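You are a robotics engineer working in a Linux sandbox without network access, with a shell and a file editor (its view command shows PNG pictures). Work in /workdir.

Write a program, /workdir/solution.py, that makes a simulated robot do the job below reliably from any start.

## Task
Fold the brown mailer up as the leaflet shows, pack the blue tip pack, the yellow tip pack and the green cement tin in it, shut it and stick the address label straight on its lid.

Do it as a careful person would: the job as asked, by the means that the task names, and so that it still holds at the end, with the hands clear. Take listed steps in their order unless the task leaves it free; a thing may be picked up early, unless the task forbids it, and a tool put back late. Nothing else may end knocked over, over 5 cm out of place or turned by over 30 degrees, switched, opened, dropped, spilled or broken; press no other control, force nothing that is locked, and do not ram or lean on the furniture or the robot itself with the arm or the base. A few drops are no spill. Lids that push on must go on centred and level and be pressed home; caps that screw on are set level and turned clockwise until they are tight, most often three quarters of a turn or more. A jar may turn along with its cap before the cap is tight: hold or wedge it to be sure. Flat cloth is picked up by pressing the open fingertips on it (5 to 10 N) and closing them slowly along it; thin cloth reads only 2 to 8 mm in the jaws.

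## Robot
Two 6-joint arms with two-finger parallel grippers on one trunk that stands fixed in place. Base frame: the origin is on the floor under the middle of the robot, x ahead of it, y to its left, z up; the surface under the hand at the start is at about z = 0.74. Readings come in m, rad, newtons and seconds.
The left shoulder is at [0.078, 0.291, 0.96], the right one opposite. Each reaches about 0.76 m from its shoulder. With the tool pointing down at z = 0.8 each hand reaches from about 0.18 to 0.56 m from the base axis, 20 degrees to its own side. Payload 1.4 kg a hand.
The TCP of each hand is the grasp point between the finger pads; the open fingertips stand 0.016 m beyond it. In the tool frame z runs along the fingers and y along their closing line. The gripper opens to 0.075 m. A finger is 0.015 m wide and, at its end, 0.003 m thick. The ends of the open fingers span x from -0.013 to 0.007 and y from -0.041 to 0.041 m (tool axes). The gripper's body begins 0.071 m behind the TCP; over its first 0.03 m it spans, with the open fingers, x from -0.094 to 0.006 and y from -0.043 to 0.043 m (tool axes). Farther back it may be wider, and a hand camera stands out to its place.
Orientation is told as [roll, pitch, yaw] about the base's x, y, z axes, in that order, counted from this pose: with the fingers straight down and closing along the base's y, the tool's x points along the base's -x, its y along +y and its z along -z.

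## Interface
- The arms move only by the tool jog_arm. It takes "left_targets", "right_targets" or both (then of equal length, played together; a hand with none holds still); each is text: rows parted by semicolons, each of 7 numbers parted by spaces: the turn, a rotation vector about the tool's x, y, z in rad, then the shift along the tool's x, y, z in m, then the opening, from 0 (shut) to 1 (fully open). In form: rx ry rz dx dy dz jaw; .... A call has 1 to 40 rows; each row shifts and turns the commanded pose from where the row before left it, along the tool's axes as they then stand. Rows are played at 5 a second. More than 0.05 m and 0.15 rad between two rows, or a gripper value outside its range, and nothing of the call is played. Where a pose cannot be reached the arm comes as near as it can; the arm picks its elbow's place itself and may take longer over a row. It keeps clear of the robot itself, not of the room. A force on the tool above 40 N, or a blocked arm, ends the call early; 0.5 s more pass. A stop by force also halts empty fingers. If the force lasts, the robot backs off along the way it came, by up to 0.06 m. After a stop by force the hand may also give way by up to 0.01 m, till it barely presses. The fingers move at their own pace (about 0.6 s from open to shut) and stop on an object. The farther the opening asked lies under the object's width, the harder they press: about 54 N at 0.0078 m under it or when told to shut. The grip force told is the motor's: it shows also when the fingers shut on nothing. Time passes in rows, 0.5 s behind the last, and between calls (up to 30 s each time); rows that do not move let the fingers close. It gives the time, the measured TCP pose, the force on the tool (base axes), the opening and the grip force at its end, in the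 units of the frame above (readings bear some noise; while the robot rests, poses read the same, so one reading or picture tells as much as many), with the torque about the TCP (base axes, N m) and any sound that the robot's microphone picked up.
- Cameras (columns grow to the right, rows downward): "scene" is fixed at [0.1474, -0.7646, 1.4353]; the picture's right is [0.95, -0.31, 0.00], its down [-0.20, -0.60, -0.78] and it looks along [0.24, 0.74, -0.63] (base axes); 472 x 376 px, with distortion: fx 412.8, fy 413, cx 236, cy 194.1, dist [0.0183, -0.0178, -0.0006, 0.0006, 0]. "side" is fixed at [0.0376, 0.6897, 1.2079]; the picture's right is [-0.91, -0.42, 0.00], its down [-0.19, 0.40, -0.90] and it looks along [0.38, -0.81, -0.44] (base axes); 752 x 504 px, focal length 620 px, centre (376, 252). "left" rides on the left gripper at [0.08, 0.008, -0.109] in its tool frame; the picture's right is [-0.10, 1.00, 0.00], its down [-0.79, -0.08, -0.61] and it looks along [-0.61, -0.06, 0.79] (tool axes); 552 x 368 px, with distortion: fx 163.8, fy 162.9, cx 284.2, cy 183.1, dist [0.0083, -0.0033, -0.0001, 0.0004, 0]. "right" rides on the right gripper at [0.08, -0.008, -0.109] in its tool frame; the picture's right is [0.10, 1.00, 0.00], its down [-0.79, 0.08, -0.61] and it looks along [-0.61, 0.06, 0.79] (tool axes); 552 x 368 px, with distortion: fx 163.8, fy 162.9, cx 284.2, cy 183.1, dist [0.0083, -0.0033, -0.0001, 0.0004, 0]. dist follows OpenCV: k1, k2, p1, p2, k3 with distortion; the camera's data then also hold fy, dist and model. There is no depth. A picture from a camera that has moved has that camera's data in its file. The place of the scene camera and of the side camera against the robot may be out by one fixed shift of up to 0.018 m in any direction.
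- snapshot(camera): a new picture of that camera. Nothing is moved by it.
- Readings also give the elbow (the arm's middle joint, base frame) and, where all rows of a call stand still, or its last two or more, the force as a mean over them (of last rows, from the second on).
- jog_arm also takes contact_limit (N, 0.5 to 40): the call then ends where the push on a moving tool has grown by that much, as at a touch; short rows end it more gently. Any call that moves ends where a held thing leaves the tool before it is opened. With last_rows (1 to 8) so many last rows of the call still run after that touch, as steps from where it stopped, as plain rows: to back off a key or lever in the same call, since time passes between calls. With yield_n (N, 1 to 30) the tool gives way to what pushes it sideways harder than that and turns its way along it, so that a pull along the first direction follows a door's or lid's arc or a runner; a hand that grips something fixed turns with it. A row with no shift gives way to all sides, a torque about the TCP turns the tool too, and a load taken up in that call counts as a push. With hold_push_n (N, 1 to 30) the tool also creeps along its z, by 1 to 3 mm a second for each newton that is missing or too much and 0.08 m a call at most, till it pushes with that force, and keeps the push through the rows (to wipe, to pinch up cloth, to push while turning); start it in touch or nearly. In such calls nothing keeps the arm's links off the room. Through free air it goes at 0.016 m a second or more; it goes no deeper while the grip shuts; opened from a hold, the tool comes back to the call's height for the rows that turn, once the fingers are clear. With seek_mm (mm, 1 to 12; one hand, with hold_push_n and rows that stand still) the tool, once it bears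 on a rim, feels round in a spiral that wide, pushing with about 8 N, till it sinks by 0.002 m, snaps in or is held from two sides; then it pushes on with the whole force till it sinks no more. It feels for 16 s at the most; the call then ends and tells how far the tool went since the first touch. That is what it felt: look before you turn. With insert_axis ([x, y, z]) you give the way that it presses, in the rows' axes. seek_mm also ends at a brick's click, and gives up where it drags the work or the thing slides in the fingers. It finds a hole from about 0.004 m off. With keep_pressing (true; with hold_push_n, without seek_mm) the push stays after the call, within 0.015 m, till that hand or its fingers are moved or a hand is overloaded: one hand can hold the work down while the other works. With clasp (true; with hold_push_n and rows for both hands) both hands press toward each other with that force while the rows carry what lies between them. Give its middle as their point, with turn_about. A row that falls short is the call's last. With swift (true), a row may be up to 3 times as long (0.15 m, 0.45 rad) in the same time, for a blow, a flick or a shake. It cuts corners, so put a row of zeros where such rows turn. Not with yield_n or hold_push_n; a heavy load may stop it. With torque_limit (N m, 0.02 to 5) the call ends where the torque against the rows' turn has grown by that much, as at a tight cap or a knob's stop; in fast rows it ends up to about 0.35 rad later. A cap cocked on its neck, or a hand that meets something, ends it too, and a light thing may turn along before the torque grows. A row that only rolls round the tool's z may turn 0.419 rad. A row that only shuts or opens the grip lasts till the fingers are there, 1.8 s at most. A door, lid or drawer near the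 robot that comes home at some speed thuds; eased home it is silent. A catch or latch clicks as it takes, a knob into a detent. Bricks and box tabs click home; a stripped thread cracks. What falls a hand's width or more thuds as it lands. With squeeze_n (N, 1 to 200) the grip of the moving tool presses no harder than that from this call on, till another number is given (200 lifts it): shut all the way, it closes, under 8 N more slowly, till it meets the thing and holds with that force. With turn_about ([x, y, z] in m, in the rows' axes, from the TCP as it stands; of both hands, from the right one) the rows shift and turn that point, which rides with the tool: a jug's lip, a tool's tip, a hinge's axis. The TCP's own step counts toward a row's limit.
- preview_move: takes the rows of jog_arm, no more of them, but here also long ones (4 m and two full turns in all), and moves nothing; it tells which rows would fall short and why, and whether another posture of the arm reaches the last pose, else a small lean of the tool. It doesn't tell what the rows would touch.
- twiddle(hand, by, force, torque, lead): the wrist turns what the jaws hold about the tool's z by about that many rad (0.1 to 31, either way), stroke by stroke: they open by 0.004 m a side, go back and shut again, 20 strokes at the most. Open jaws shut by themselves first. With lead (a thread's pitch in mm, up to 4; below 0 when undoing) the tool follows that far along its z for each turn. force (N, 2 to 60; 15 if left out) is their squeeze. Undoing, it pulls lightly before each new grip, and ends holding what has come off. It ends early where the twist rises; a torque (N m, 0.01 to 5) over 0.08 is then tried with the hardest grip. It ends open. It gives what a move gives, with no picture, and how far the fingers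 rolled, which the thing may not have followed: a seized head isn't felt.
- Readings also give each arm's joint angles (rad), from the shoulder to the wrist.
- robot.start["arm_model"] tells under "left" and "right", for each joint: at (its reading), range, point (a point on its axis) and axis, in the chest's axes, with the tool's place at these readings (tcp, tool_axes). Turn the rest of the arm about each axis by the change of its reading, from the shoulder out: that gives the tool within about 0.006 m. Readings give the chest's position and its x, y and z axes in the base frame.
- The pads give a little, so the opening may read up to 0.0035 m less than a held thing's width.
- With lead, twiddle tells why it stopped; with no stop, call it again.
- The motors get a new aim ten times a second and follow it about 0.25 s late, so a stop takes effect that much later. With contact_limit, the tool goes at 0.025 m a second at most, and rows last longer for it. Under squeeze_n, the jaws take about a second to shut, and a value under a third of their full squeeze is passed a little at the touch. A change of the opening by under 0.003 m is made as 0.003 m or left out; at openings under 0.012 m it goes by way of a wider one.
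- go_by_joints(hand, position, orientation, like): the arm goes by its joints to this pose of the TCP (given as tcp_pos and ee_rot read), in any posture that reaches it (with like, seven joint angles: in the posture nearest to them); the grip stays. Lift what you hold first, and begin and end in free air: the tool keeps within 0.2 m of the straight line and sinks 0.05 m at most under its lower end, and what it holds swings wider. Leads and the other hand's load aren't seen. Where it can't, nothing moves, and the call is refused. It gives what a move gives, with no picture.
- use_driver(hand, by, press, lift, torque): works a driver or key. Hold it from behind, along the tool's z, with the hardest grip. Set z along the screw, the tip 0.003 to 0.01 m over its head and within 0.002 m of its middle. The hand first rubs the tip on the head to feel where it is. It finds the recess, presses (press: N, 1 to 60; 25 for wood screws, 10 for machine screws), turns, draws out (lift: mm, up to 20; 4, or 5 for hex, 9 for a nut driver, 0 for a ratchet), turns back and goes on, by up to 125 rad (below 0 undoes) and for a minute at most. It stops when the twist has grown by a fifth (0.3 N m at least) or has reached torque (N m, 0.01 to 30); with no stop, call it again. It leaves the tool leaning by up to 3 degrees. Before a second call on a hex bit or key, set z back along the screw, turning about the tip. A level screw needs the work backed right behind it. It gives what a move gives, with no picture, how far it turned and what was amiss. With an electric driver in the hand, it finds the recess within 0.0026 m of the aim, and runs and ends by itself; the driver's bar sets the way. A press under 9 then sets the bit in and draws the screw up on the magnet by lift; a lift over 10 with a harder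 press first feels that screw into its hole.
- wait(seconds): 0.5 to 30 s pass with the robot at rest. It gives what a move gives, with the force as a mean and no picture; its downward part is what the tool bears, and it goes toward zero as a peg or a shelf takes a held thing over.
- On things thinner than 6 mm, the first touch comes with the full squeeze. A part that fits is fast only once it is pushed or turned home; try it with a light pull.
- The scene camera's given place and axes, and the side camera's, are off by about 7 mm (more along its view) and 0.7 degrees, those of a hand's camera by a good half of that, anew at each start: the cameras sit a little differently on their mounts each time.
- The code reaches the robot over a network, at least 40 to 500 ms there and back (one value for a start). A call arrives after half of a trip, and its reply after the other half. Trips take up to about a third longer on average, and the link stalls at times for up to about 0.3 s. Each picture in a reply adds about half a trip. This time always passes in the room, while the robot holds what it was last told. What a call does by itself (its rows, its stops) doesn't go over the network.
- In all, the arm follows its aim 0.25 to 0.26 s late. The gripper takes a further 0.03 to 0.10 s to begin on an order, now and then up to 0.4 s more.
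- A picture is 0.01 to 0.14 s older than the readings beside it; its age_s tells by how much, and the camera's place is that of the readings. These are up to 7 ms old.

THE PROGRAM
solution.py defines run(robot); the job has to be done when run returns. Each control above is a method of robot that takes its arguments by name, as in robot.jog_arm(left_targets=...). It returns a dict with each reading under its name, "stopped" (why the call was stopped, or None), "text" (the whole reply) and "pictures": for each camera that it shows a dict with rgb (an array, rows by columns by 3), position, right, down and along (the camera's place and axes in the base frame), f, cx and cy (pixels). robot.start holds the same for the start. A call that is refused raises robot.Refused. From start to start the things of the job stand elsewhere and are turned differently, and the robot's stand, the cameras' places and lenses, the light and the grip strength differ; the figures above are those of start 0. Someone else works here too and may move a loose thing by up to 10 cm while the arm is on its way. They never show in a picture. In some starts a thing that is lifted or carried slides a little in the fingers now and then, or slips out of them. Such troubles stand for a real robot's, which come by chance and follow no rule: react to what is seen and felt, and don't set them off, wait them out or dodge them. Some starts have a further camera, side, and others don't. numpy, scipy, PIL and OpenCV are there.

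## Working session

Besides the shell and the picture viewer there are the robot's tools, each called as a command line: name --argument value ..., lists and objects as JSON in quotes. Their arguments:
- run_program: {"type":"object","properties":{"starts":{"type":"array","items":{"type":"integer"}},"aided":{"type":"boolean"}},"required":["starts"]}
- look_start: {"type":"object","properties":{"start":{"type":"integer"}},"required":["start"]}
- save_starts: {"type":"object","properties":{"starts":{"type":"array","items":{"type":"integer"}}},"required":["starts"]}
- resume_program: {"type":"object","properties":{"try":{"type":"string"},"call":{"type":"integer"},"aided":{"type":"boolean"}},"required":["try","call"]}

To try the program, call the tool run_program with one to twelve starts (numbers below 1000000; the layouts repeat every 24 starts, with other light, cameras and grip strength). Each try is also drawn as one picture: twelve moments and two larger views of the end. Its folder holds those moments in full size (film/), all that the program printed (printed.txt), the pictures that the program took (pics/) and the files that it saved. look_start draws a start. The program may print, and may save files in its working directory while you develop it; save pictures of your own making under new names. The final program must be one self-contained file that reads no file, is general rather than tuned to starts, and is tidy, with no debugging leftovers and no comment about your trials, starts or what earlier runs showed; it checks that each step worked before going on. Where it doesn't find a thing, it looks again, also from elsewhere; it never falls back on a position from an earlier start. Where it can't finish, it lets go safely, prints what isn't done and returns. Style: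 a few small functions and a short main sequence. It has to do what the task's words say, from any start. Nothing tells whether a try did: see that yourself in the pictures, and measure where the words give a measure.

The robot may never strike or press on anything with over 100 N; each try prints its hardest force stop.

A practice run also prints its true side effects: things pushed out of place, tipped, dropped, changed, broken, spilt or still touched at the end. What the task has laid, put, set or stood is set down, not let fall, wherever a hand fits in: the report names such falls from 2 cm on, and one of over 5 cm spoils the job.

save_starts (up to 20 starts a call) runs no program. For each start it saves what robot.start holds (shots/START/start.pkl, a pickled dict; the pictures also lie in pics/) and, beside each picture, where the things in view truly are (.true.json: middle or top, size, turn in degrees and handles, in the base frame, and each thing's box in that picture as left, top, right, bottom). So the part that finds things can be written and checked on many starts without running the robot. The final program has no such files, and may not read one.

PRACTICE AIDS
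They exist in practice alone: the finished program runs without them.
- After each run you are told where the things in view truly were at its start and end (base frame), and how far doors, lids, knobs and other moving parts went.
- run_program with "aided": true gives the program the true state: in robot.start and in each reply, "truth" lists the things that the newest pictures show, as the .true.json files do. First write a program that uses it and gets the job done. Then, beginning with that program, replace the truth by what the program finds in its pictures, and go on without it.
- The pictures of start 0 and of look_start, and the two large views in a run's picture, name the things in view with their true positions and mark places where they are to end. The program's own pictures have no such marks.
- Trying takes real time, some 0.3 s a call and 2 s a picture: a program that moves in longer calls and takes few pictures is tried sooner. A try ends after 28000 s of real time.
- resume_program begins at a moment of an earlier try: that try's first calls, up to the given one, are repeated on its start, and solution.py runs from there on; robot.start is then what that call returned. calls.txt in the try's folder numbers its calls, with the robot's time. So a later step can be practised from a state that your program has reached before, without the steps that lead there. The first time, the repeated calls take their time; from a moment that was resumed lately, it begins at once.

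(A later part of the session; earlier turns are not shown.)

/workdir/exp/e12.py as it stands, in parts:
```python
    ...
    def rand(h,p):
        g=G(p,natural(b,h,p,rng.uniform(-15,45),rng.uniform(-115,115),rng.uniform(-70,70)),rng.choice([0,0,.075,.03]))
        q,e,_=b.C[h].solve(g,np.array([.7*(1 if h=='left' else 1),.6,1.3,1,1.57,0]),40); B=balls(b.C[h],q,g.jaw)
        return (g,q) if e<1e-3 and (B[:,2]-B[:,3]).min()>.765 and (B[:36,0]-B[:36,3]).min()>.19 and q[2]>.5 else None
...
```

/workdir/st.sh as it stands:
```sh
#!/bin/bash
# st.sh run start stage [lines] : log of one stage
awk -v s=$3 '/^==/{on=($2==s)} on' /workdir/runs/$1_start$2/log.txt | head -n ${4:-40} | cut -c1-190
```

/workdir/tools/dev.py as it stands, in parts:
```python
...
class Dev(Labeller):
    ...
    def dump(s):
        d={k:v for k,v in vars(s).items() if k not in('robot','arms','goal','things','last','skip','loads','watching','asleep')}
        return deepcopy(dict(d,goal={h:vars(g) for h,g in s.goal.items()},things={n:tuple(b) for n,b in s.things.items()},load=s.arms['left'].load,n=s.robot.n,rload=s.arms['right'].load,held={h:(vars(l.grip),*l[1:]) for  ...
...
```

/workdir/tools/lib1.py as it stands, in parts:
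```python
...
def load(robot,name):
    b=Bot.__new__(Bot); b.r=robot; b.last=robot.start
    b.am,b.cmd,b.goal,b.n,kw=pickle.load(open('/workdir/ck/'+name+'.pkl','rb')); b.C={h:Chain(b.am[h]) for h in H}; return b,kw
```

View /workdir/v/m.png

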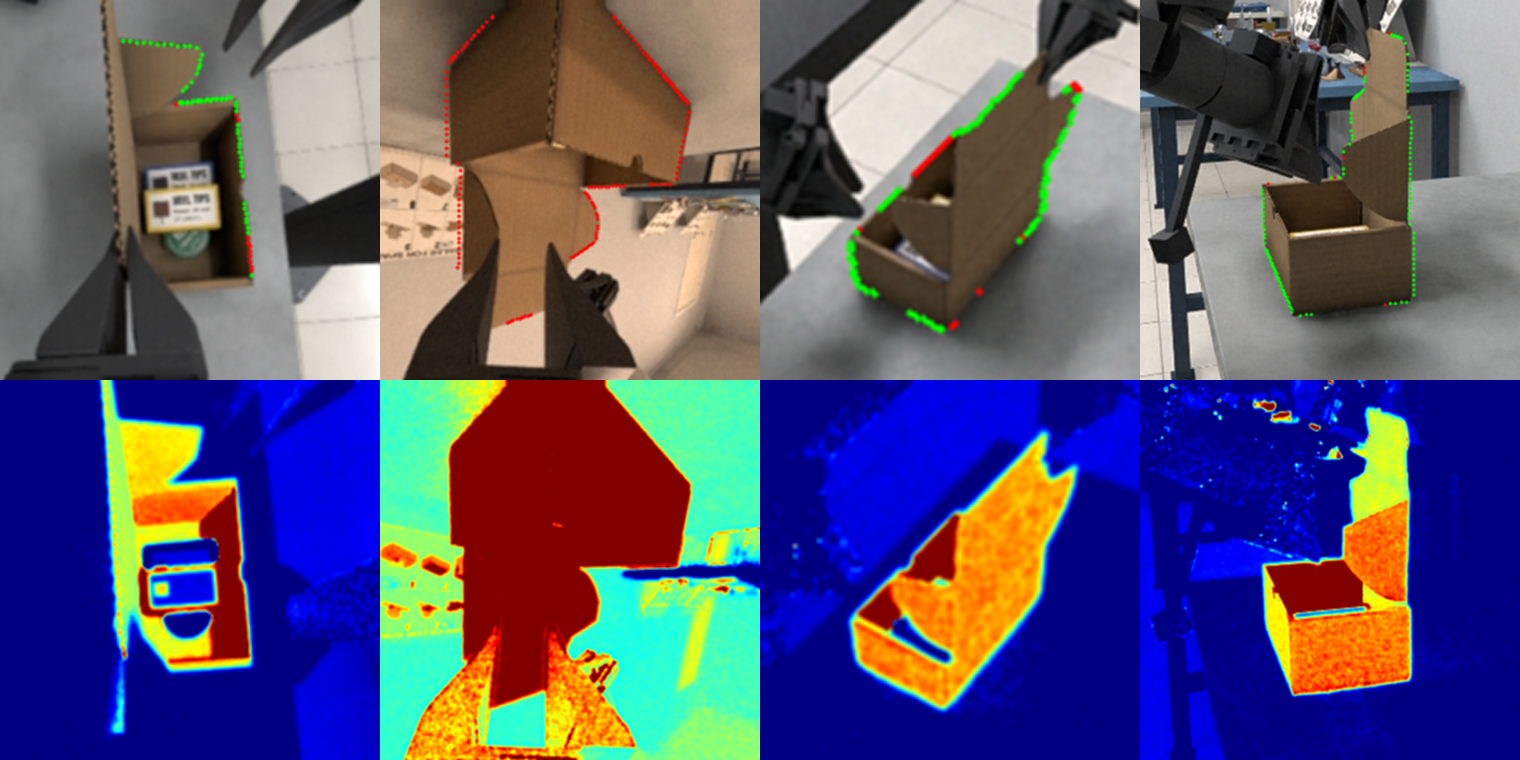

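```bash
cd /workdir && cat > /tmp/wb.py <<'E'
import glob,pickle,cv2,numpy as np,collections
def old(rgb):
    few = rgb[::4, ::4].reshape(-1, 3).astype(np.float32) + 1
    share = few / few.mean(1, keepdims=True)
    return np.median(share[(np.ptp(share, axis=1) < .24) & (few.max(1) < 245)], 0)
def mode(rgb):
    few = rgb[::4, ::4].reshape(-1, 3).astype(np.float32) + 1
    few=few[(few.max(1)<245)&(few.mean(1)>50)]
    share = few / few.mean(1, keepdims=True)
    H,xe,ye=np.histogram2d(share[:,0],share[:,2],bins=np.arange(.6,1.4,.01))
    H=cv2.GaussianBlur(H,(0,0),1.5); i,j=np.unravel_index(H.argmax(),H.shape); r,b=xe[i]+.005,ye[j]+.005
    return np.array([r,3-r-b,b])
np.set_printoptions(precision=2,suppress=True,linewidth=200)
rows=[]
for d in sorted(glob.glob('/workdir/runs/1[34][0189]_start*/views')):
    fs=sorted(glob.glob(d+'/*.pkl')); per=collections.defaultdict(list)
    if len(fs)<100: continue
    for f in fs[::5]+fs[:4]:
        cam,r,_=pickle.load(open(f,'rb'))
        if cam is None: continue
        rgb=cv2.imdecode(r['pictures'][cam]['rgb'],1); per[cam].append(np.r_[old(rgb),mode(rgb)])
    for cam,v in per.items():
        v=np.array(v); med=np.median(v[:,3:],0)
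        rows.append((np.ptp(med),d[14:-6],cam,med,abs(v[:,:3]-med).max(),abs(v[:,3:]-med).max(),np.percentile(abs(v[:,:3]-med).max(1),80),len(v)))
rows.sort(key=lambda r:-r[0])
for r in rows[:25]: print('%.2f'%r[0],*r[1:4],'%.2f %.2f %.2f %d'%r[4:])
print(len(rows), np.percentile([r[0] for r in rows],[10,50,90]), np.percentile([r[4] for r in rows],[10,50,90,100]),np.percentile([r[5] for r in rows],[10,50,90,100]))
pickle.dump(rows,open('/tmp/rows.pkl','wb'))
E
time python3 /tmp/wb.py
```

```text
0.30 138_start98 scene [0.83 1.05 1.13] 0.15 0.00 0.12 13
0.30 140_start132 right [1.17 0.97 0.87] 0.24 0.04 0.21 18
0.17 139_start109 left [1.1  0.98 0.93] 0.01 0.00 0.00 13
0.16 138_start90 scene [1.1  0.97 0.94] 0.00 0.00 0.00 10
0.15 139_start102 right [0.92 1.02 1.07] 0.02 0.23 0.01 16
0.15 138_start90 left [0.93 1.   1.08] 0.01 0.01 0.00 15
0.14 140_start133 left [1.08 0.99 0.94] 0.01 0.01 0.00 19
0.13 131_start82 scene [1.07 1.   0.94] 0.01 0.01 0.01 11
0.13 139_start105 scene [1.07 1.   0.94] 0.00 0.00 0.00 18
0.13 139_start103 right [1.06 1.02 0.93] 0.03 0.23 0.01 17
0.12 131_start83 right [1.07 0.99 0.95] 0.01 0.22 0.01 17
0.12 138_start96 side [1.07 0.99 0.95] 0.01 0.00 0.01 6
0.12 139_start102 scene [0.94 1.01 1.06] 0.00 0.00 0.00 9
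0.12 140_start127 scene [0.94 1.01 1.06] 0.01 0.01 0.01 11
0.11 131_start79 scene [0.95 1.   1.06] 0.00 0.00 0.00 11
0.11 139_start102 side [0.95 1.   1.06] 0.01 0.00 0.01 4
0.10 138_start93 side [1.05 1.01 0.95] 0.00 0.01 0.00 5
0.10 138_start98 left [1.05 1.01 0.95] 0.01 0.23 0.01 27
0.10 139_start112 side [0.95 1.01 1.05] 0.00 0.00 0.00 4
0.10 140_start134 right [0.95 1.01 1.05] 0.01 0.22 0.01 21
0.10 140_start136 scene [0.95 1.01 1.05] 0.01 0.00 0.00 11
0.10 131_start87 scene [0.96 0.99 1.06] 0.00 0.00 0.00 19
0.10 138_start95 left [1.06 0.99 0.96] 0.01 0.01 0.01 12
0.09 131_start79 side [0.96 1.   1.05] 0.00 0.00 0.00 6
0.09 131_start85 side [0.96 1.   1.05] 0.01 0.01 0.01 7
192 [0.01 0.04 0.1 ] [0.   0.01 0.02 0.24] [0.   0.01 0.23 0.24]
real	0m29.516s
user	0m27.416s
sys	0m0.873s
```

```bash
cd /workdir && cat > /tmp/wb2.py <<'E'
import glob,pickle,cv2,numpy as np,collections
def mode(rgb):
    few = rgb[::4, ::4].reshape(-1, 3).astype(np.float32) + 1
    clip=(few.max(1)>=245).mean()
    few=few[(few.max(1)<245)]
    share = few / few.mean(1, keepdims=True)
    H,xe,ye=np.histogram2d(share[:,0],share[:,2],bins=np.arange(.6,1.4,.01))
    H=cv2.GaussianBlur(H,(0,0),2); i,j=np.unravel_index(H.argmax(),H.shape); r,b=xe[i]+.005,ye[j]+.005
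    far=np.hypot(*np.meshgrid(np.arange(len(H))-j,np.arange(len(H))-i))>12
    c=np.array([r,3-r-b,b]); g=few.mean(1)[abs(share-c).max(1)<.04]
    bal=few/c; br=(bal[:,0]-bal[:,2])/bal.sum(1); card=br[(br>.1)&(br<.3)]
    grey=cv2.cvtColor(rgb,cv2.COLOR_RGB2GRAY).astype(np.float32)
    noise=np.median(abs(grey-cv2.medianBlur(grey,3))[grey>60].astype(float)+np.random.rand((grey>60).sum())-.5)
    return np.r_[r-b,c[1],H[far].max()/H.max(),np.median(g),clip,np.median(card),noise]
np.set_printoptions(precision=2,suppress=True,linewidth=200)
per=collections.defaultdict(list)
for d in sorted(glob.glob('/workdir/runs/1[234]?_start*/views')):
    for f in sorted(glob.glob(d+'/00[1-4].pkl')):
        cam,r,_=pickle.load(open(f,'rb'))
        if cam: per[cam].append((d[14:-6],mode(cv2.imdecode(r['pictures'][cam]['rgb'],1))))
for f in sorted(glob.glob('/workdir/shots/*/start.pkl')):
    for cam,p in pickle.load(open(f,'rb'))['pictures'].items(): per[cam].append((f[9:-10],mode(p['rgb'])))
for cam,v in per.items():
    A=np.array([x for _,x in v]); print(cam,len(A),'cols: r-b g second level clip card noise'); print(np.percentile(A,[0,5,50,95,100],axis=0))
    for k in 3,5: print('  ',k,v[A[:,k].argmin()][0],v[A[:,k].argmax()][0])
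E
time python3 /tmp/wb2.py
```

```text
left 96 cols: r-b g second level clip card noise
[[ -0.17   0.99   0.09  81.33   0.     0.12   0.21]
 [ -0.07   0.99   0.1   93.33   0.     0.14   0.26]
 [  0.     1.     0.14 117.67   0.     0.15   0.48]
 [  0.13   1.02   0.23 145.     0.04   0.15   0.97]
 [  0.18   1.03   0.33 160.67   0.1    0.16   1.12]]
   3 138_start97 shots/9
   5 122_start60 shots/14
right 96 cols: r-b g second level clip card noise
[[ -0.15   0.97   0.08  76.     0.     0.14   0.24]
 [ -0.07   0.99   0.1   90.     0.     0.14   0.26]
 [  0.01   1.     0.15 114.33   0.     0.15   0.6 ]
 [  0.11   1.02   0.26 144.42   0.03   0.15   1.04]
 [  0.32   1.02   0.32 163.     0.04   0.16   1.17]]
   3 139_start113 shots/8
   5 shots/8 138_start95
scene 24 cols: r-b g second level clip card noise
[[ -0.08   0.99   0.08 100.67   0.     0.13   0.29]
 [ -0.07   0.99   0.09 100.87   0.     0.14   0.31]
 [  0.03   1.     0.12 116.83   0.     0.15   0.59]
 [  0.1    1.02   0.21 136.47   0.     0.15   1.13]
 [  0.1    1.03   0.24 152.     0.     0.15   1.16]]
   3 shots/0 shots/8
   5 shots/11 shots/3
side 24 cols: r-b g second level clip card noise
[[ -0.08   0.99   0.02  94.33   0.     0.14   0.41]
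 [ -0.05   0.99   0.04 104.12   0.     0.14   0.41]
 [  0.02   1.     0.12 124.5    0.     0.15   0.75]
 [  0.1    1.01   0.21 152.67   0.01   0.15   1.25]
 [  0.1    1.01   0.21 165.     0.02   0.16   1.38]]
   3 shots/3 shots/6
   5 shots/8 shots/15
real	0m4.335s
user	0m3.955s
sys	0m0.432s
```

```bash
cd /workdir && cat src/e_move.py; sed -n 1,200p src/b_arm.py | grep -n -A12 'def bearable\|def effort\|^LAG\|^GAINS\|^STIFF'
```

```text
# ---------------------------------------------------------------- moving

NONE = np.zeros(3)
DOWN = np.diag([-1., 1, -1])
HEEL, TOE, PALM = TIP + .006 * U, TIP - .006 * U, np.array([.006, 0, -.057])
OTHER = {'left': 'right', 'right': 'left'}
FINGERS = np.flatnonzero(HAND[:, 2] > -.045)
TIPS = np.flatnonzero(HAND[:, 2] > -.01)
Option = namedtuple('Option', 'index grade cost true told margins')


class Failed(Exception):
    """A step did not work out."""


class Aim:
    """Where a point of a hand is to be in the mailer's frame, and the force it is to exert there.
    With finger -1 or 1, the point rides on that finger."""

    def __init__(self, p, R, jaw=0., force=NONE, point=TIP, finger=0):
        self.p, self.R, self.jaw, self.force = np.array(p, float), R, jaw, np.array(force, float)
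        self.point, self.finger = point, finger

    @property
    def spot(self):
        return self.point + V * self.finger * self.jaw / 2

    @property
    def tcp(self):
        return self.p - self.R @ self.spot

    def but(self, **changes):
        return Aim(**{**vars(self), **changes})

    def by(self, shift, **changes):
        return self.but(p=self.p + shift, **changes)

    def on(self, point, finger=0):
        """The same pose, told by another point of the hand."""
        same = self.but(point=point, finger=finger)
        return same.by(self.tcp - same.tcp)

    def moved(self, R, t):
        return self.but(p=R @ self.p + t, R=R @ self.R, force=R @ self.force)

    def turned(self, point, axis, degrees):
        R = turn(axis, degrees)
        return self.moved(R, point - R @ point)

    def toward(self, end, step, push):
        """Aims on the straight way to another one, at most a step and a change of force apart."""
        start = self.on(end.point, end.finger)
        spin = log(start.R.T @ end.R)
        n = int(max(norm(end.p - start.p) / step, norm(spin) / .1, norm(end.force - start.force) / push,
                    abs(end.jaw - start.jaw) / .02) - 1e-6) + 1
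        return [Aim(start.p + (end.p - start.p) * k, start.R @ exp(spin * k), start.jaw + (end.jaw - start.jaw) * k,
                    start.force + (end.force - start.force) * k, end.point, end.finger) for k in np.arange(1, n + 1) / n]


def stepped(start, way):
    """The poses from a start along a way, each within one row of the one before."""
    poses = [start]
    for p, R, jaw in way:
        p0, R0, _ = poses[-1]
        spin = log(R0.T @ R)
        n = int(max(norm(p - p0) / .048, norm(spin) / .145)) + 1
        poses += [(p0 + (p - p0) * k, R0 @ exp(spin * k), jaw) for k in np.arange(1, n + 1) / n]
    return poses


def row(before, after):
    (p0, R0, _), (p, R, jaw) = before, after
    return ' '.join(f'{x:.6f}' for x in (*log(R0.T @ R), *(p - p0) @ R0, min(jaw / OPEN, 1)))


def graded(margins, ample):
    """A score for margins: the worst one counts most, and none counts beyond what is ample."""
    share = np.minimum(margins / ample, 1)
    return share.min(-1) + .1 * share.mean(-1)


class Mover:
    """Drives the soft arms. It needs arms, pose (the mailer's frame), angles and blocks."""
    AMPLE = np.array([.2, .01, .01, .01, .02])

    def __init__(self, robot):
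        self.robot, self.last, self.clicks = robot, robot.start, 0
        self.command, self.goal, self.wanted, self.loads = {}, {}, {}, {}

    def joints(self, hand):
        return np.array(self.last[hand + '_joint angles'])[JOINTS]

    def measured(self, hand):
        """The tool's pose as it is read, and the opening last asked for."""
        R = Rotation.from_euler('xyz', self.last[hand + '_ee_rot']).as_matrix() @ DOWN
        return np.array(self.last[hand + '_tcp_pos']), R, self.goal[hand].jaw if hand in self.goal else OPEN

    def anchor(self, hand):
        """Tells a hand to be where it is. Rows are relative, and after a stop it is not known just where they start from."""
        with suppress(self.robot.Refused):
            self.robot.go_by_joints(hand=hand, position=self.last[hand + '_tcp_pos'], orientation=self.last[hand + '_ee_rot'],
                                    like=self.last[hand + '_joint angles'])
        self.command[hand], self.wanted[hand] = self.measured(hand), self.joints(hand)

    def resume(self, *hands):
        """Takes the aims up from where the hands are."""
        for hand in hands:
            self.anchor(hand)
            self.goal[hand] = Aim(*self.arms[hand].true(self.joints(hand))[:2], self.command[hand][2], point=NONE)

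    def astray(self, hand):
        """Whether a free hand is not where it is told to be."""
        return abs(self.joints(hand) - self.arms[hand].joints(*self.command[hand][:2])).max() > .025

    def aim(self, hand):
        """The hand's last aim."""
        R, t = self.pose
        return self.goal[hand].moved(R.T, -R.T @ t)

    def felt(self, hand):
        """The last aim as it came true: where the hand has got to and what force it exerts."""
        arm, goal, q = self.arms[hand], self.goal[hand], self.joints(hand)
        give = arm.effort(np.tile(q, (3, 1)), np.eye(3), goal.spot).T / (GAIN * FRICTION)[:, None]
        force = goal.force + np.linalg.lstsq(give, (self.wanted[hand] - q) / FRICTION, rcond=None)[0]
        tcp, R = arm.true(q, arm.effort(q, force, goal.spot))[:2]
        return goal.but(p=tcp + R @ goal.spot, R=R, force=force).moved(self.pose[0].T, -self.pose[0].T @ self.pose[1])

    def solve(self, hand, aims):
        """Readings and joint torques for aims."""
        R, t = self.pose
        tcp, axes_, force, spot = (np.array([getattr(a, k) for a in aims]) for k in ('tcp', 'R', 'force', 'spot'))
        q, effort = self.arms[hand].readings(tcp @ R.T + t, R @ axes_, force @ R.T, spot)
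        return q, effort * bearable(effort)[:, None]

    def holding(self, hand):
        return self.goal[hand].force[2] < -12

    def width(self, hand):
        return self.last[hand + '_width']

    def move(self, step=.02, push=6, squeeze=None, brace=False, **ways):
        """Takes one hand or both along straight lines through their aims.
        With brace, the hand that holds the mailer down pushes back as hard as the other one pushes."""
        paths, plans = {}, {}
        for hand, way in ways.items():
            paths[hand] = aims = [self.aim(hand)]
            for end in way if isinstance(way, list) else [way]:
                aims += aims[-1].toward(end, step, push)
            if brace and self.holding(OTHER[hand]):
                hold = self.aim(OTHER[hand])
                paths[OTHER[hand]] = [hold.but(force=[*-.8 * a.force[:2], hold.force[2]]) for a in aims]
        for hand, aims in paths.items():
            q, effort = self.solve(hand, aims)
            if self.arms[hand].slack(q[1:]).min() < -.3:
                raise Failed(f'the {hand} hand cannot reach')
            rub, commands = np.zeros(6), []
            for change, command in zip(np.diff(q, axis=0), (q + effort / GAIN)[1:]):
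                rub = np.where(abs(change) > 5e-4 if hand in ways else False, np.sign(change) * FRICTION, rub)
                commands.append(command + rub)
            plans[hand] = commands, [a.jaw for a in aims[1:]], q[-1], aims[-1]
        self.play(plans, **{'squeeze_n': squeeze} if squeeze else {})

    def play(self, plans, **limits):
        """Sends joint commands as poses of the tool."""
        ways = {}
        for hand, (commands, jaws, self.wanted[hand], end) in plans.items():
            arm, self.goal[hand] = self.arms[hand], end.moved(*self.pose)
            commands = np.clip(commands, np.maximum(arm.low + .02, [-9, -9, CRANK + .24, -9, -9, -9]), arm.high - .02)
            ways[hand] = list(zip(*arm.chain(commands)[:2], jaws))
        while ways:
            ways = self.send(ways, limits)

    def send(self, ways, limits):
        """Makes one call, and gives what is left of the ways. Card that slides out of the jaws only interrupts them."""
        ways = {hand: stepped(self.command[hand], way) for hand, way in ways.items()}
        count = max(map(len, ways.values()))
        ways = {hand: (way + way[-1:] * count)[:count] for hand, way in ways.items()}
        self.last = self.robot.jog_arm(**{hand + '_targets': ';'.join(map(row, way, way[1:41])) for hand, way in ways.items()}, **limits)
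        self.clicks += self.last['text'].count('click')
        trouble = self.last['stopped'] or ('out of reach' if 'out of reach' in self.last['text'] else '')
        slipped = re.search(r'row (\d+).*left the tool', trouble)
        if slipped and not self.loads:
            told, wanted = self.command, dict(self.wanted)
            self.command = {hand: self.measured(hand) for hand in HANDS}
            for hand in set(HANDS) - set(ways):
                self.send({hand: [told[hand]]}, limits)
            for hand in ways:
                self.anchor(hand)
            self.wanted = wanted
            return {hand: way[int(slipped[1]):] for hand, way in ways.items()}
        if trouble:
            self.resume(*HANDS)
            raise Failed(f'a move was cut short: {trouble}')
        self.command.update({hand: way[:41][-1] for hand, way in ways.items()})
        return {hand: way[41:] for hand, way in ways.items() if count > 41}

    def follow(self, hand, at, marks, limit=10, steer=.5):
        """Tracks the aims at(mark) of a fold, and learns on the way how hard the card resists."""
        ahead = lambda m: unit(at(m + .5).p - at(m - .5).p)
        along, across = 0, NONE
        for before, mark in zip(marks, marks[1:]):
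            self.move(**{hand: [at(m).but(force=at(m).force + along * ahead(m) + across) for m in ((before + mark) / 2, mark)]},
                      brace=True)
            extra = self.felt(hand).force - at(mark).force
            self.trace('step', hand, mark)
            if norm(extra) > limit:
                raise Failed('the card is jammed')
            along = extra @ ahead(mark)
            across = steer * (extra - along * ahead(mark))

    # ---- finding room for the hands

    def margins(self, hand, q, jaws, states, touch=()):
        """For readings [..., step, joint]: the margins to joint ends, table, stand, card and other things."""
        R, t = self.pose
        centres, radii = self.arms[hand].balls(q, jaws)
        local, n = (centres - t) @ R, len(HAND)
        working = np.r_[FINGERS, n + len(LINKS):len(radii)]
        card = np.full(q.shape[:-1], 1.)
        for k, state in enumerate(states):
            step = k if len(states) > 1 else slice(None)
            for name, gaps in card_gaps(local[..., step, :, :], radii, {**self.angles, **state}).items():
                card[..., step] = np.minimum(card[..., step], np.delete(gaps, working if name in touch else [], -1).min(-1))
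        things = np.min([(block.gaps(centres) - radii).min(-1) for name, block in self.blocks().items() if name not in touch], 0)
        return np.stack([self.arms[hand].slack(q), np.delete(centres[..., 2] - radii, TIPS, -1).min(-1) - TABLE,
                         (np.maximum(centres[..., :n, 0] - .17, centres[..., :n, 2] - .85) - radii[:n]).min(-1),
                         card, things], -1)

    def rank(self, hand, options, states, touch=(), keep=12, least=0):
        """The best of some options, each a cost and a list of aims: score, aims, true and commanded spheres."""
        arm, (costs, ways) = self.arms[hand], zip(*options)
        q, effort = (x.reshape(len(ways), -1, 6) for x in self.solve(hand, [a for way in ways for a in way]))
        able = np.flatnonzero(np.minimum(arm.slack(q), arm.slack(q + effort / GAIN) + .1).min(1) > least)
        if not len(able):
            raise Failed(f'the {hand} hand cannot reach')
        jaws = np.array([[a.jaw for a in way] for way in ways])
        steps = np.arange(max(len(states), q.shape[1])) % q.shape[1]
        margins = self.margins(hand, q[able][:, steps], jaws[able][:, steps], states, touch).min(1)
        grades, costs = graded(margins, self.AMPLE), np.array(costs)[able]
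        return [Option(k, grades[i], costs[i], arm.balls(q[k], jaws[k]), arm.balls((q + effort / GAIN)[k], OPEN), margins[i])
                for i in np.argsort(costs - grades)[:keep] for k in [able[i]]]

    def pair(self, first, second):
        """The indices of the two ranked options, one for each hand, that go best together."""
        def score(a, b, gap=1.):
            return min(a.grade, b.grade, 1.1 * (gap - .015) / .025) + .1 * (a.grade + b.grade) - a.cost - b.cost
        best = -np.inf, None, None
        for a, b in sorted(product(first, second), key=lambda both: -score(*both))[:8000]:
            if score(a, b) <= best[0]:
                break
            gap = gap_between(a.told, b.told).min()
            if score(a, b, gap) > best[0]:
                best = max(best, (score(a, b, min(gap, gap_between(a.true, b.true).min())), a, b), key=lambda found: found[0])
        a, b = best[1:]
        self.trace('pair', a, b)
        return a.index, b.index

    def travel(self, hand, aim):
        """Takes a hand through free air to an aim, and sees that it gets there."""
        for _ in range(2):
            if self.astray(hand):
                self.trace('astray', hand)
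                self.resume(hand)
            self.route(hand, aim)
            if not self.astray(hand):
                break

    def route(self, hand, aim):
        """Goes to an aim by the joints and around what is in the way. The hand leans if it cannot reach."""
        arm, other, (R, t) = self.arms[hand], OTHER[hand], self.pose
        across = np.cross(aim.p + (t - arm.foot) @ R, Z)
        aims = [aim.turned(aim.p, across, lean).but(force=NONE) for lean in range(0, 25, 3)]
        ends = self.solve(hand, aims)[0]
        choice = np.minimum(arm.slack(ends), -.02).argmax()
        start, end, aim = self.wanted[hand], ends[choice], aims[choice]
        if arm.slack(end) < -.2:
            raise Failed(f'the {hand} hand cannot reach')
        blocked = [self.arms[other].balls(q, OPEN) for q in (self.joints(other), self.arms[other].joints(*self.command[other][:2]))]
        random, share = np.random.default_rng(0), np.linspace(0, 1, 7)[:, None]
        for count, spread in (1, 0), (40, .3), (150, .6):
            vias = start + (end - start) * np.array([[.3], [.7]]) + spread * np.array([.6, .7, .7, 1, 1, 1]) * (
                random.normal(size=(count, 1, 6)) + .4 * random.normal(size=(count, 2, 6)))
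            nodes = np.concatenate([np.tile(start, (count, 1, 1)), vias, np.tile(end, (count, 1, 1))], 1)
            q = (nodes[:, :-1, None] + np.diff(nodes, axis=1)[:, :, None] * share).reshape(count, -1, 6)
            balls = arm.balls(q, OPEN)
            gap = np.minimum(*(gap_between(balls, b) for b in blocked)) - .01
            low = (balls[0][..., 2] - balls[1]).min(-1) - TABLE
            margins = np.dstack([self.margins(hand, q, aim.jaw, [{}]), gap, low])
            ample = np.array([.1, .03, .02, .03, .04, .03, .035])
            tips = balls[0][..., :1, :]
            need = np.minimum(*(margins[0, k] + .1 * norm(tips - tips[0, k], axis=-1) for k in (0, -1)))
            need = np.minimum(need, ample * [0, 1, 1, 1, 1, 1, 1])
            lack = np.maximum((need - margins) / np.maximum(need, ample / 3), .1).max(1)
            best = (lack.max(1) + .03 * abs(np.diff(nodes, axis=1)).max(2).sum(1)).argmin()
            if lack[best].max() < .2:
                break
        self.trace('travel', hand, count, lack[best], margins[best])
        commands = [q for a, b in zip(nodes[best], nodes[best, 1:]) for q in np.linspace(a, b, int(abs(b - a).max() / .11) + 2)[1:]]
        jaws = np.where(np.arange(len(commands)) < len(commands) // 3, self.goal[hand].jaw, aim.jaw)
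        self.play({hand: (commands, jaws, end, aim)})
7:LAG = np.array([.142, .142, .142, .162, .162, .162])
8-FRICTION = np.array([2.5, 4.5, 4, 3, 2.5, 4]) * 1e-3
9-SAG = rad([.05, .05, .02, .29, .6, 0])
10-SHOULDER, UPPER, FORE, CRANK, DROP = .02, .264, .2523, .2404, .074
11-WRIST = np.array([-.044, 0, -.1663])
12-TIP = np.array([0, 0, .016])
13-OPEN = .075
14-
15-
16-def balls_along(a, b, r, n):
17-    return [(*p, r) for p in np.linspace(a, b, n)]
18-
19-
--
87:    def effort(self, q, force, point=TIP):
88-        """Joint torques that put a force on the work at a point of the tool."""
89-        tcp, R, points, spins = self.chain(q)
90-        return dot(np.cross(spins, (tcp + apply(R, point))[..., None, :] - points), np.asarray(force)[..., None, :])
91-
92-    def sag(self, q, effort=0):
93-        """How far the links stand from their readings, by offsets and under load."""
94-        tcp, R, points, spins = self.chain(q)
95-        middles = np.stack([points[..., 1:3, :].mean(-2), points[..., 2:4, :].mean(-2), points[..., 4, :],
96-                            tcp + R @ [-.03, 0, -.09]], -2)
97-        borne = np.array([[12, 10, 8, 8], [12, 10, 8, 8], [0, 10, 8, 8], [0, 0, 8, 8], [0, 0, 0, 8], [0, 0, 0, 8]])
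98-        load = dot(np.cross(borne @ middles - borne.sum(1)[:, None] * points, -Z), spins) - effort
99-        return self.error[:6] + SAG * load + np.tanh(load / .1) * [0, 0, 0, .0024, 0, 0]
--
130:def bearable(effort):
131-    """The share of these joint torques that can be asked for before an arm counts as blocked."""
132-    return 1 / np.maximum(abs(effort / GAIN / LAG).max(-1), 1)
133-
134-
135-def gap_between(a, b):
136-    """Least distance between two sets of spheres."""
137-    d = dot(a[0], a[0])[..., :, None] + dot(b[0], b[0])[..., None, :] - 2 * a[0] @ np.swapaxes(b[0], -1, -2)
138-    return (np.sqrt(np.maximum(d, 0)) - a[1][:, None] - b[1]).min((-1, -2))
```

```bash
cd /workdir && ./st.sh 140 132 4 70 | cut -c1-230; ./st.sh 140 133 8 14 | cut -c1-230; grep -h 'blocked' runs/13[89]_*/log.txt runs/140_*/log.txt | grep FAILED | cut -c1-200
```

```text
== 4 stand_front call 66 t 89.3
  pair 0 52 0.89 [26 62 57 112] 1.01 [25 152 143 75] [56]
  look 69 l q0.90 n137 [402 -74] -81.0 err[-1 -1] -0.1 
  look 72 r q0.97 n154 [402 -72] -80.8 err[0 1] 0.1 
  floor 73 r [154 -85 -2] d[1 -2 -2] F[0 0 -2] w44.9 
  seated 74 r [146 -83 -2] d[-2 0 -1] F[-6 0 -10] w45.5 
  pried 75 r [136 -82 32] d[1 1 -2] F[-6 0 -2] w45.5 
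  look 79 lrs q0.69 n453 [403 -72] -80.9 err[1 0] 0.0 rfe13(14)
  pair 7 37 0.22 [20 24 41 192] 0.42 [19 128 27 147] [53]
  look 82 l q0.99 n155 [404 -71] -80.8 err[1 1] 0.2 
  look 85 r q0.95 n141 [403 -72] -80.7 err[1 0] 0.2 
  floor 86 r [125 -132 1] d[-1 0 1] F[1 5 -10] w29.9 
  wedged 87 r [115 -118 5] d[10 4 4] F[-5 4 -3] w30.1 
  NOTE 88 stopped in row 2 (right hand): the arm was blocked (hand on something outside); the commanded pose is now the measured one
  anchor 89 left [1 1 -1] 0.9
  anchor 90 right [0 1 -1] 1.8
  follow 85 r [117 -119 32] d[0 0 0] F[0 0 0] w29.9 
  FAILED 90 a move was cut short: stopped in row 2 (right hand): the arm was blocked (hand on something outside); the commanded pose is now the measured one
  look 98 lrsS q0.86 n1115 [405 -72] -79.5 err[1 -1] 0.5 
  look 102 lrsS q0.84 n1119 [405 -72] -79.5 err[1 -1] 0.5 
  found btp 0.42 [390 239] 107 err [0 0] 0.4
  found ytp 0.43 [574 249] 101 err [1 5] -3.5
  found gct 0.26 [481 240] 0 err [-1 0] -45.1
  pair 7 37 0.21 [20 24 41 188] 0.41 [19 128 27 148] [55]
  look 113 l q0.99 n188 [405 -72] -79.4 err[0 0] 0.5 rfe16(15)
  look 116 r q0.86 n143 [406 -72] -79.1 err[2 0] 0.8 
  floor 117 r [126 -134 1] d[0 -3 1] F[1 6 -10] w29.9 
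  NOTE 118 stopped in row 10 (right hand): the arm was blocked (hand on something outside); the commanded pose is now the measured one
  anchor 119 left [1 1 -2] 0.9
  anchor 120 right [0 1 -1] 1.8
  FAILED 120 a move was cut short: stopped in row 10 (right hand): the arm was blocked (hand on something outside); the commanded pose is now the measured one
  look 128 lrsS q0.94 n1118 [408 -70] -78.7 err[0 -1] 0.2 
  look 132 lrsS q0.92 n1117 [408 -70] -78.7 err[0 -1] 0.2 
  found btp 0.42 [389 239] 107 err [-1 0] -0.3
  found ytp 0.43 [575 248] 101 err [2 5] -2.8
  found gct 0.27 [481 240] 0 err [-1 0] -45.1
  pair 7 37 0.22 [20 24 41 185] 0.40 [20 131 27 147] [55]
  astray 142 l [-68 -13 50] d[2 2 2] F[1 0 -1] w30.1 
  anchor 143 left [1 0 1] 0.8
  look 145 l q0.99 n187 [409 -70] -78.6 err[1 0] 0.3 
  look 148 r q0.91 n136 [409 -70] -78.5 err[1 0] 0.4 
  floor 149 r [126 -133 1] d[0 -1 1] F[1 3 -7] w29.9 
  wedged 150 r [111 -120 4] d[6 2 3] F[-4 3 1] w30.1 
  NOTE 151 stopped in row 2 (right hand): the arm was blocked (hand on something outside); the commanded pose is now the measured one
  anchor 152 left [0 1 -1] 0.9
  anchor 153 right [0 2 -1] 1.7
  follow 85 r [114 -119 31] d[0 0 0] F[0 0 0] w29.9 
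  FAILED 153 a move was cut short: stopped in row 2 (right hand): the arm was blocked (hand on something outside); the commanded pose is now the measured one
  look 161 lrsS q0.92 n1113 [412 -69] -76.6 err[0 -1] 0.3 
  look 165 lrsS q0.92 n1117 [412 -69] -76.6 err[0 -1] 0.3 
  found btp 0.42 [390 239] 106 err [0 0] -0.9
  found ytp 0.43 [575 248] 101 err [2 4] -3.1
  found gct 0.26 [481 240] 0 err [-1 1] -45.1
  pair 7 37 0.22 [20 27 41 180] 0.39 [20 132 28 147] [57]
  look 176 l q0.98 n193 [411 -69] -76.6 err[0 -1] 0.3 
  look 179 r q0.95 n133 [411 -68] -76.2 err[0 0] 0.7 
  floor 180 r [124 -132 1] d[-2 -1 1] F[1 4 -7] w29.9 
  wedged 181 r [110 -121 4] d[5 2 3] F[-4 6 -2] w30.4 
  follow 85 r [109 -66 68] d[5 -3 1] F[-1 3 -2] w30.1 
  pinch 188 r [110 -57 67] d[-5 4 8] F[1 4 -6] w1.8 
  look 192 lrs q0.98 n488 [415 -68] -74.4 err[0 -2] -0.4 FR41(43) rfe-1(-3)
  pair 15 95 0.40 [54 77 30 121] 0.29 [22 219 11 74] [51]
  look 195 l q0.89 n132 [416 -66] -74.4 err[2 1] -0.5 
  look 198 r q0.77 n108 [415 -67] -74.4 err[1 -1] -0.4 
  follow 148 r [52 -8 40] d[2 -2 5] F[-2 4 -7] w30.4 
  over 207 r [52 -8 40] d[2 -2 5] F[-2 4 -7] w30.4 
  look 216 lrsS q0.64 n682 [417 -67] -73.1 err[0 -1] -0.1 FR30(72) rfe-1(-6)
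  FAILED 216 the front has not stayed up
  astray 219 l [-80 66 48] d[-1 -1 -2] F[-1 0 1] w39.8 
  anchor 220 left [1 -1 2] 0.8
== 8 stand_back_ear right call 219 t 371.0
  pair 2 170 0.56 [27 194 34 89] 0.87 [21 211 11 63] [42]
  look 222 l q0.96 n119 [396 -21] -86.5 err[0 -1] -0.5 
  look 225 r q0.99 n102 [396 -19] -86.2 err[0 0] -0.2 
  floor 226 r [152 87 1] d[-1 0 1] F[0 0 -4] w45.1 
  seated 227 r [147 86 1] d[-1 -1 0] F[-7 1 -11] w45.6 
  pried 228 r [126 86 43] d[-4 -1 1] F[-5 1 -5] w45.6 
  look 232 lrs q0.94 n299 [397 -20] -86.4 err[1 -1] -0.4 rbe20(24)
  pair 4 446 0.93 [28 171 24 76] 0.30 [19 359 26 15] [36]
  look 235 l q0.98 n161 [399 -19] -86.2 err[2 0] -0.2 
  NOTE 236 stopped in row 9 (left hand): the arm was blocked (hand on something outside); the commanded pose is now the measured one
  anchor 237 left [0 -1 0] 0.9
  anchor 238 right [0 0 0] 1.9
  FAILED 238 a move was cut short: stopped in row 9 (left hand): the arm was blocked (hand on something outside); the commanded pose is now the measured one
  FAILED 224 a move was cut short: stopped in row 9 (left hand): the arm was blocked (hand on something outside); the commanded pose is now the measured one
  FAILED 252 a move was cut short: stopped in row 9 (left hand): the arm was blocked (hand on something outside); the commanded pose is now the measured one
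  FAILED 288 a move was cut short: stopped in row 2 (left hand): the arm was blocked (hand on something outside); the commanded pose is now the measured one
  FAILED 90 a move was cut short: stopped in row 2 (right hand): the arm was blocked (hand on something outside); the commanded pose is now the measured one
  FAILED 120 a move was cut short: stopped in row 10 (right hand): the arm was blocked (hand on something outside); the commanded pose is now the measured one
  FAILED 153 a move was cut short: stopped in row 2 (right hand): the arm was blocked (hand on something outside); the commanded pose is now the measured one
  FAILED 238 a move was cut short: stopped in row 9 (left hand): the arm was blocked (hand on something outside); the commanded pose is now the measured one
```

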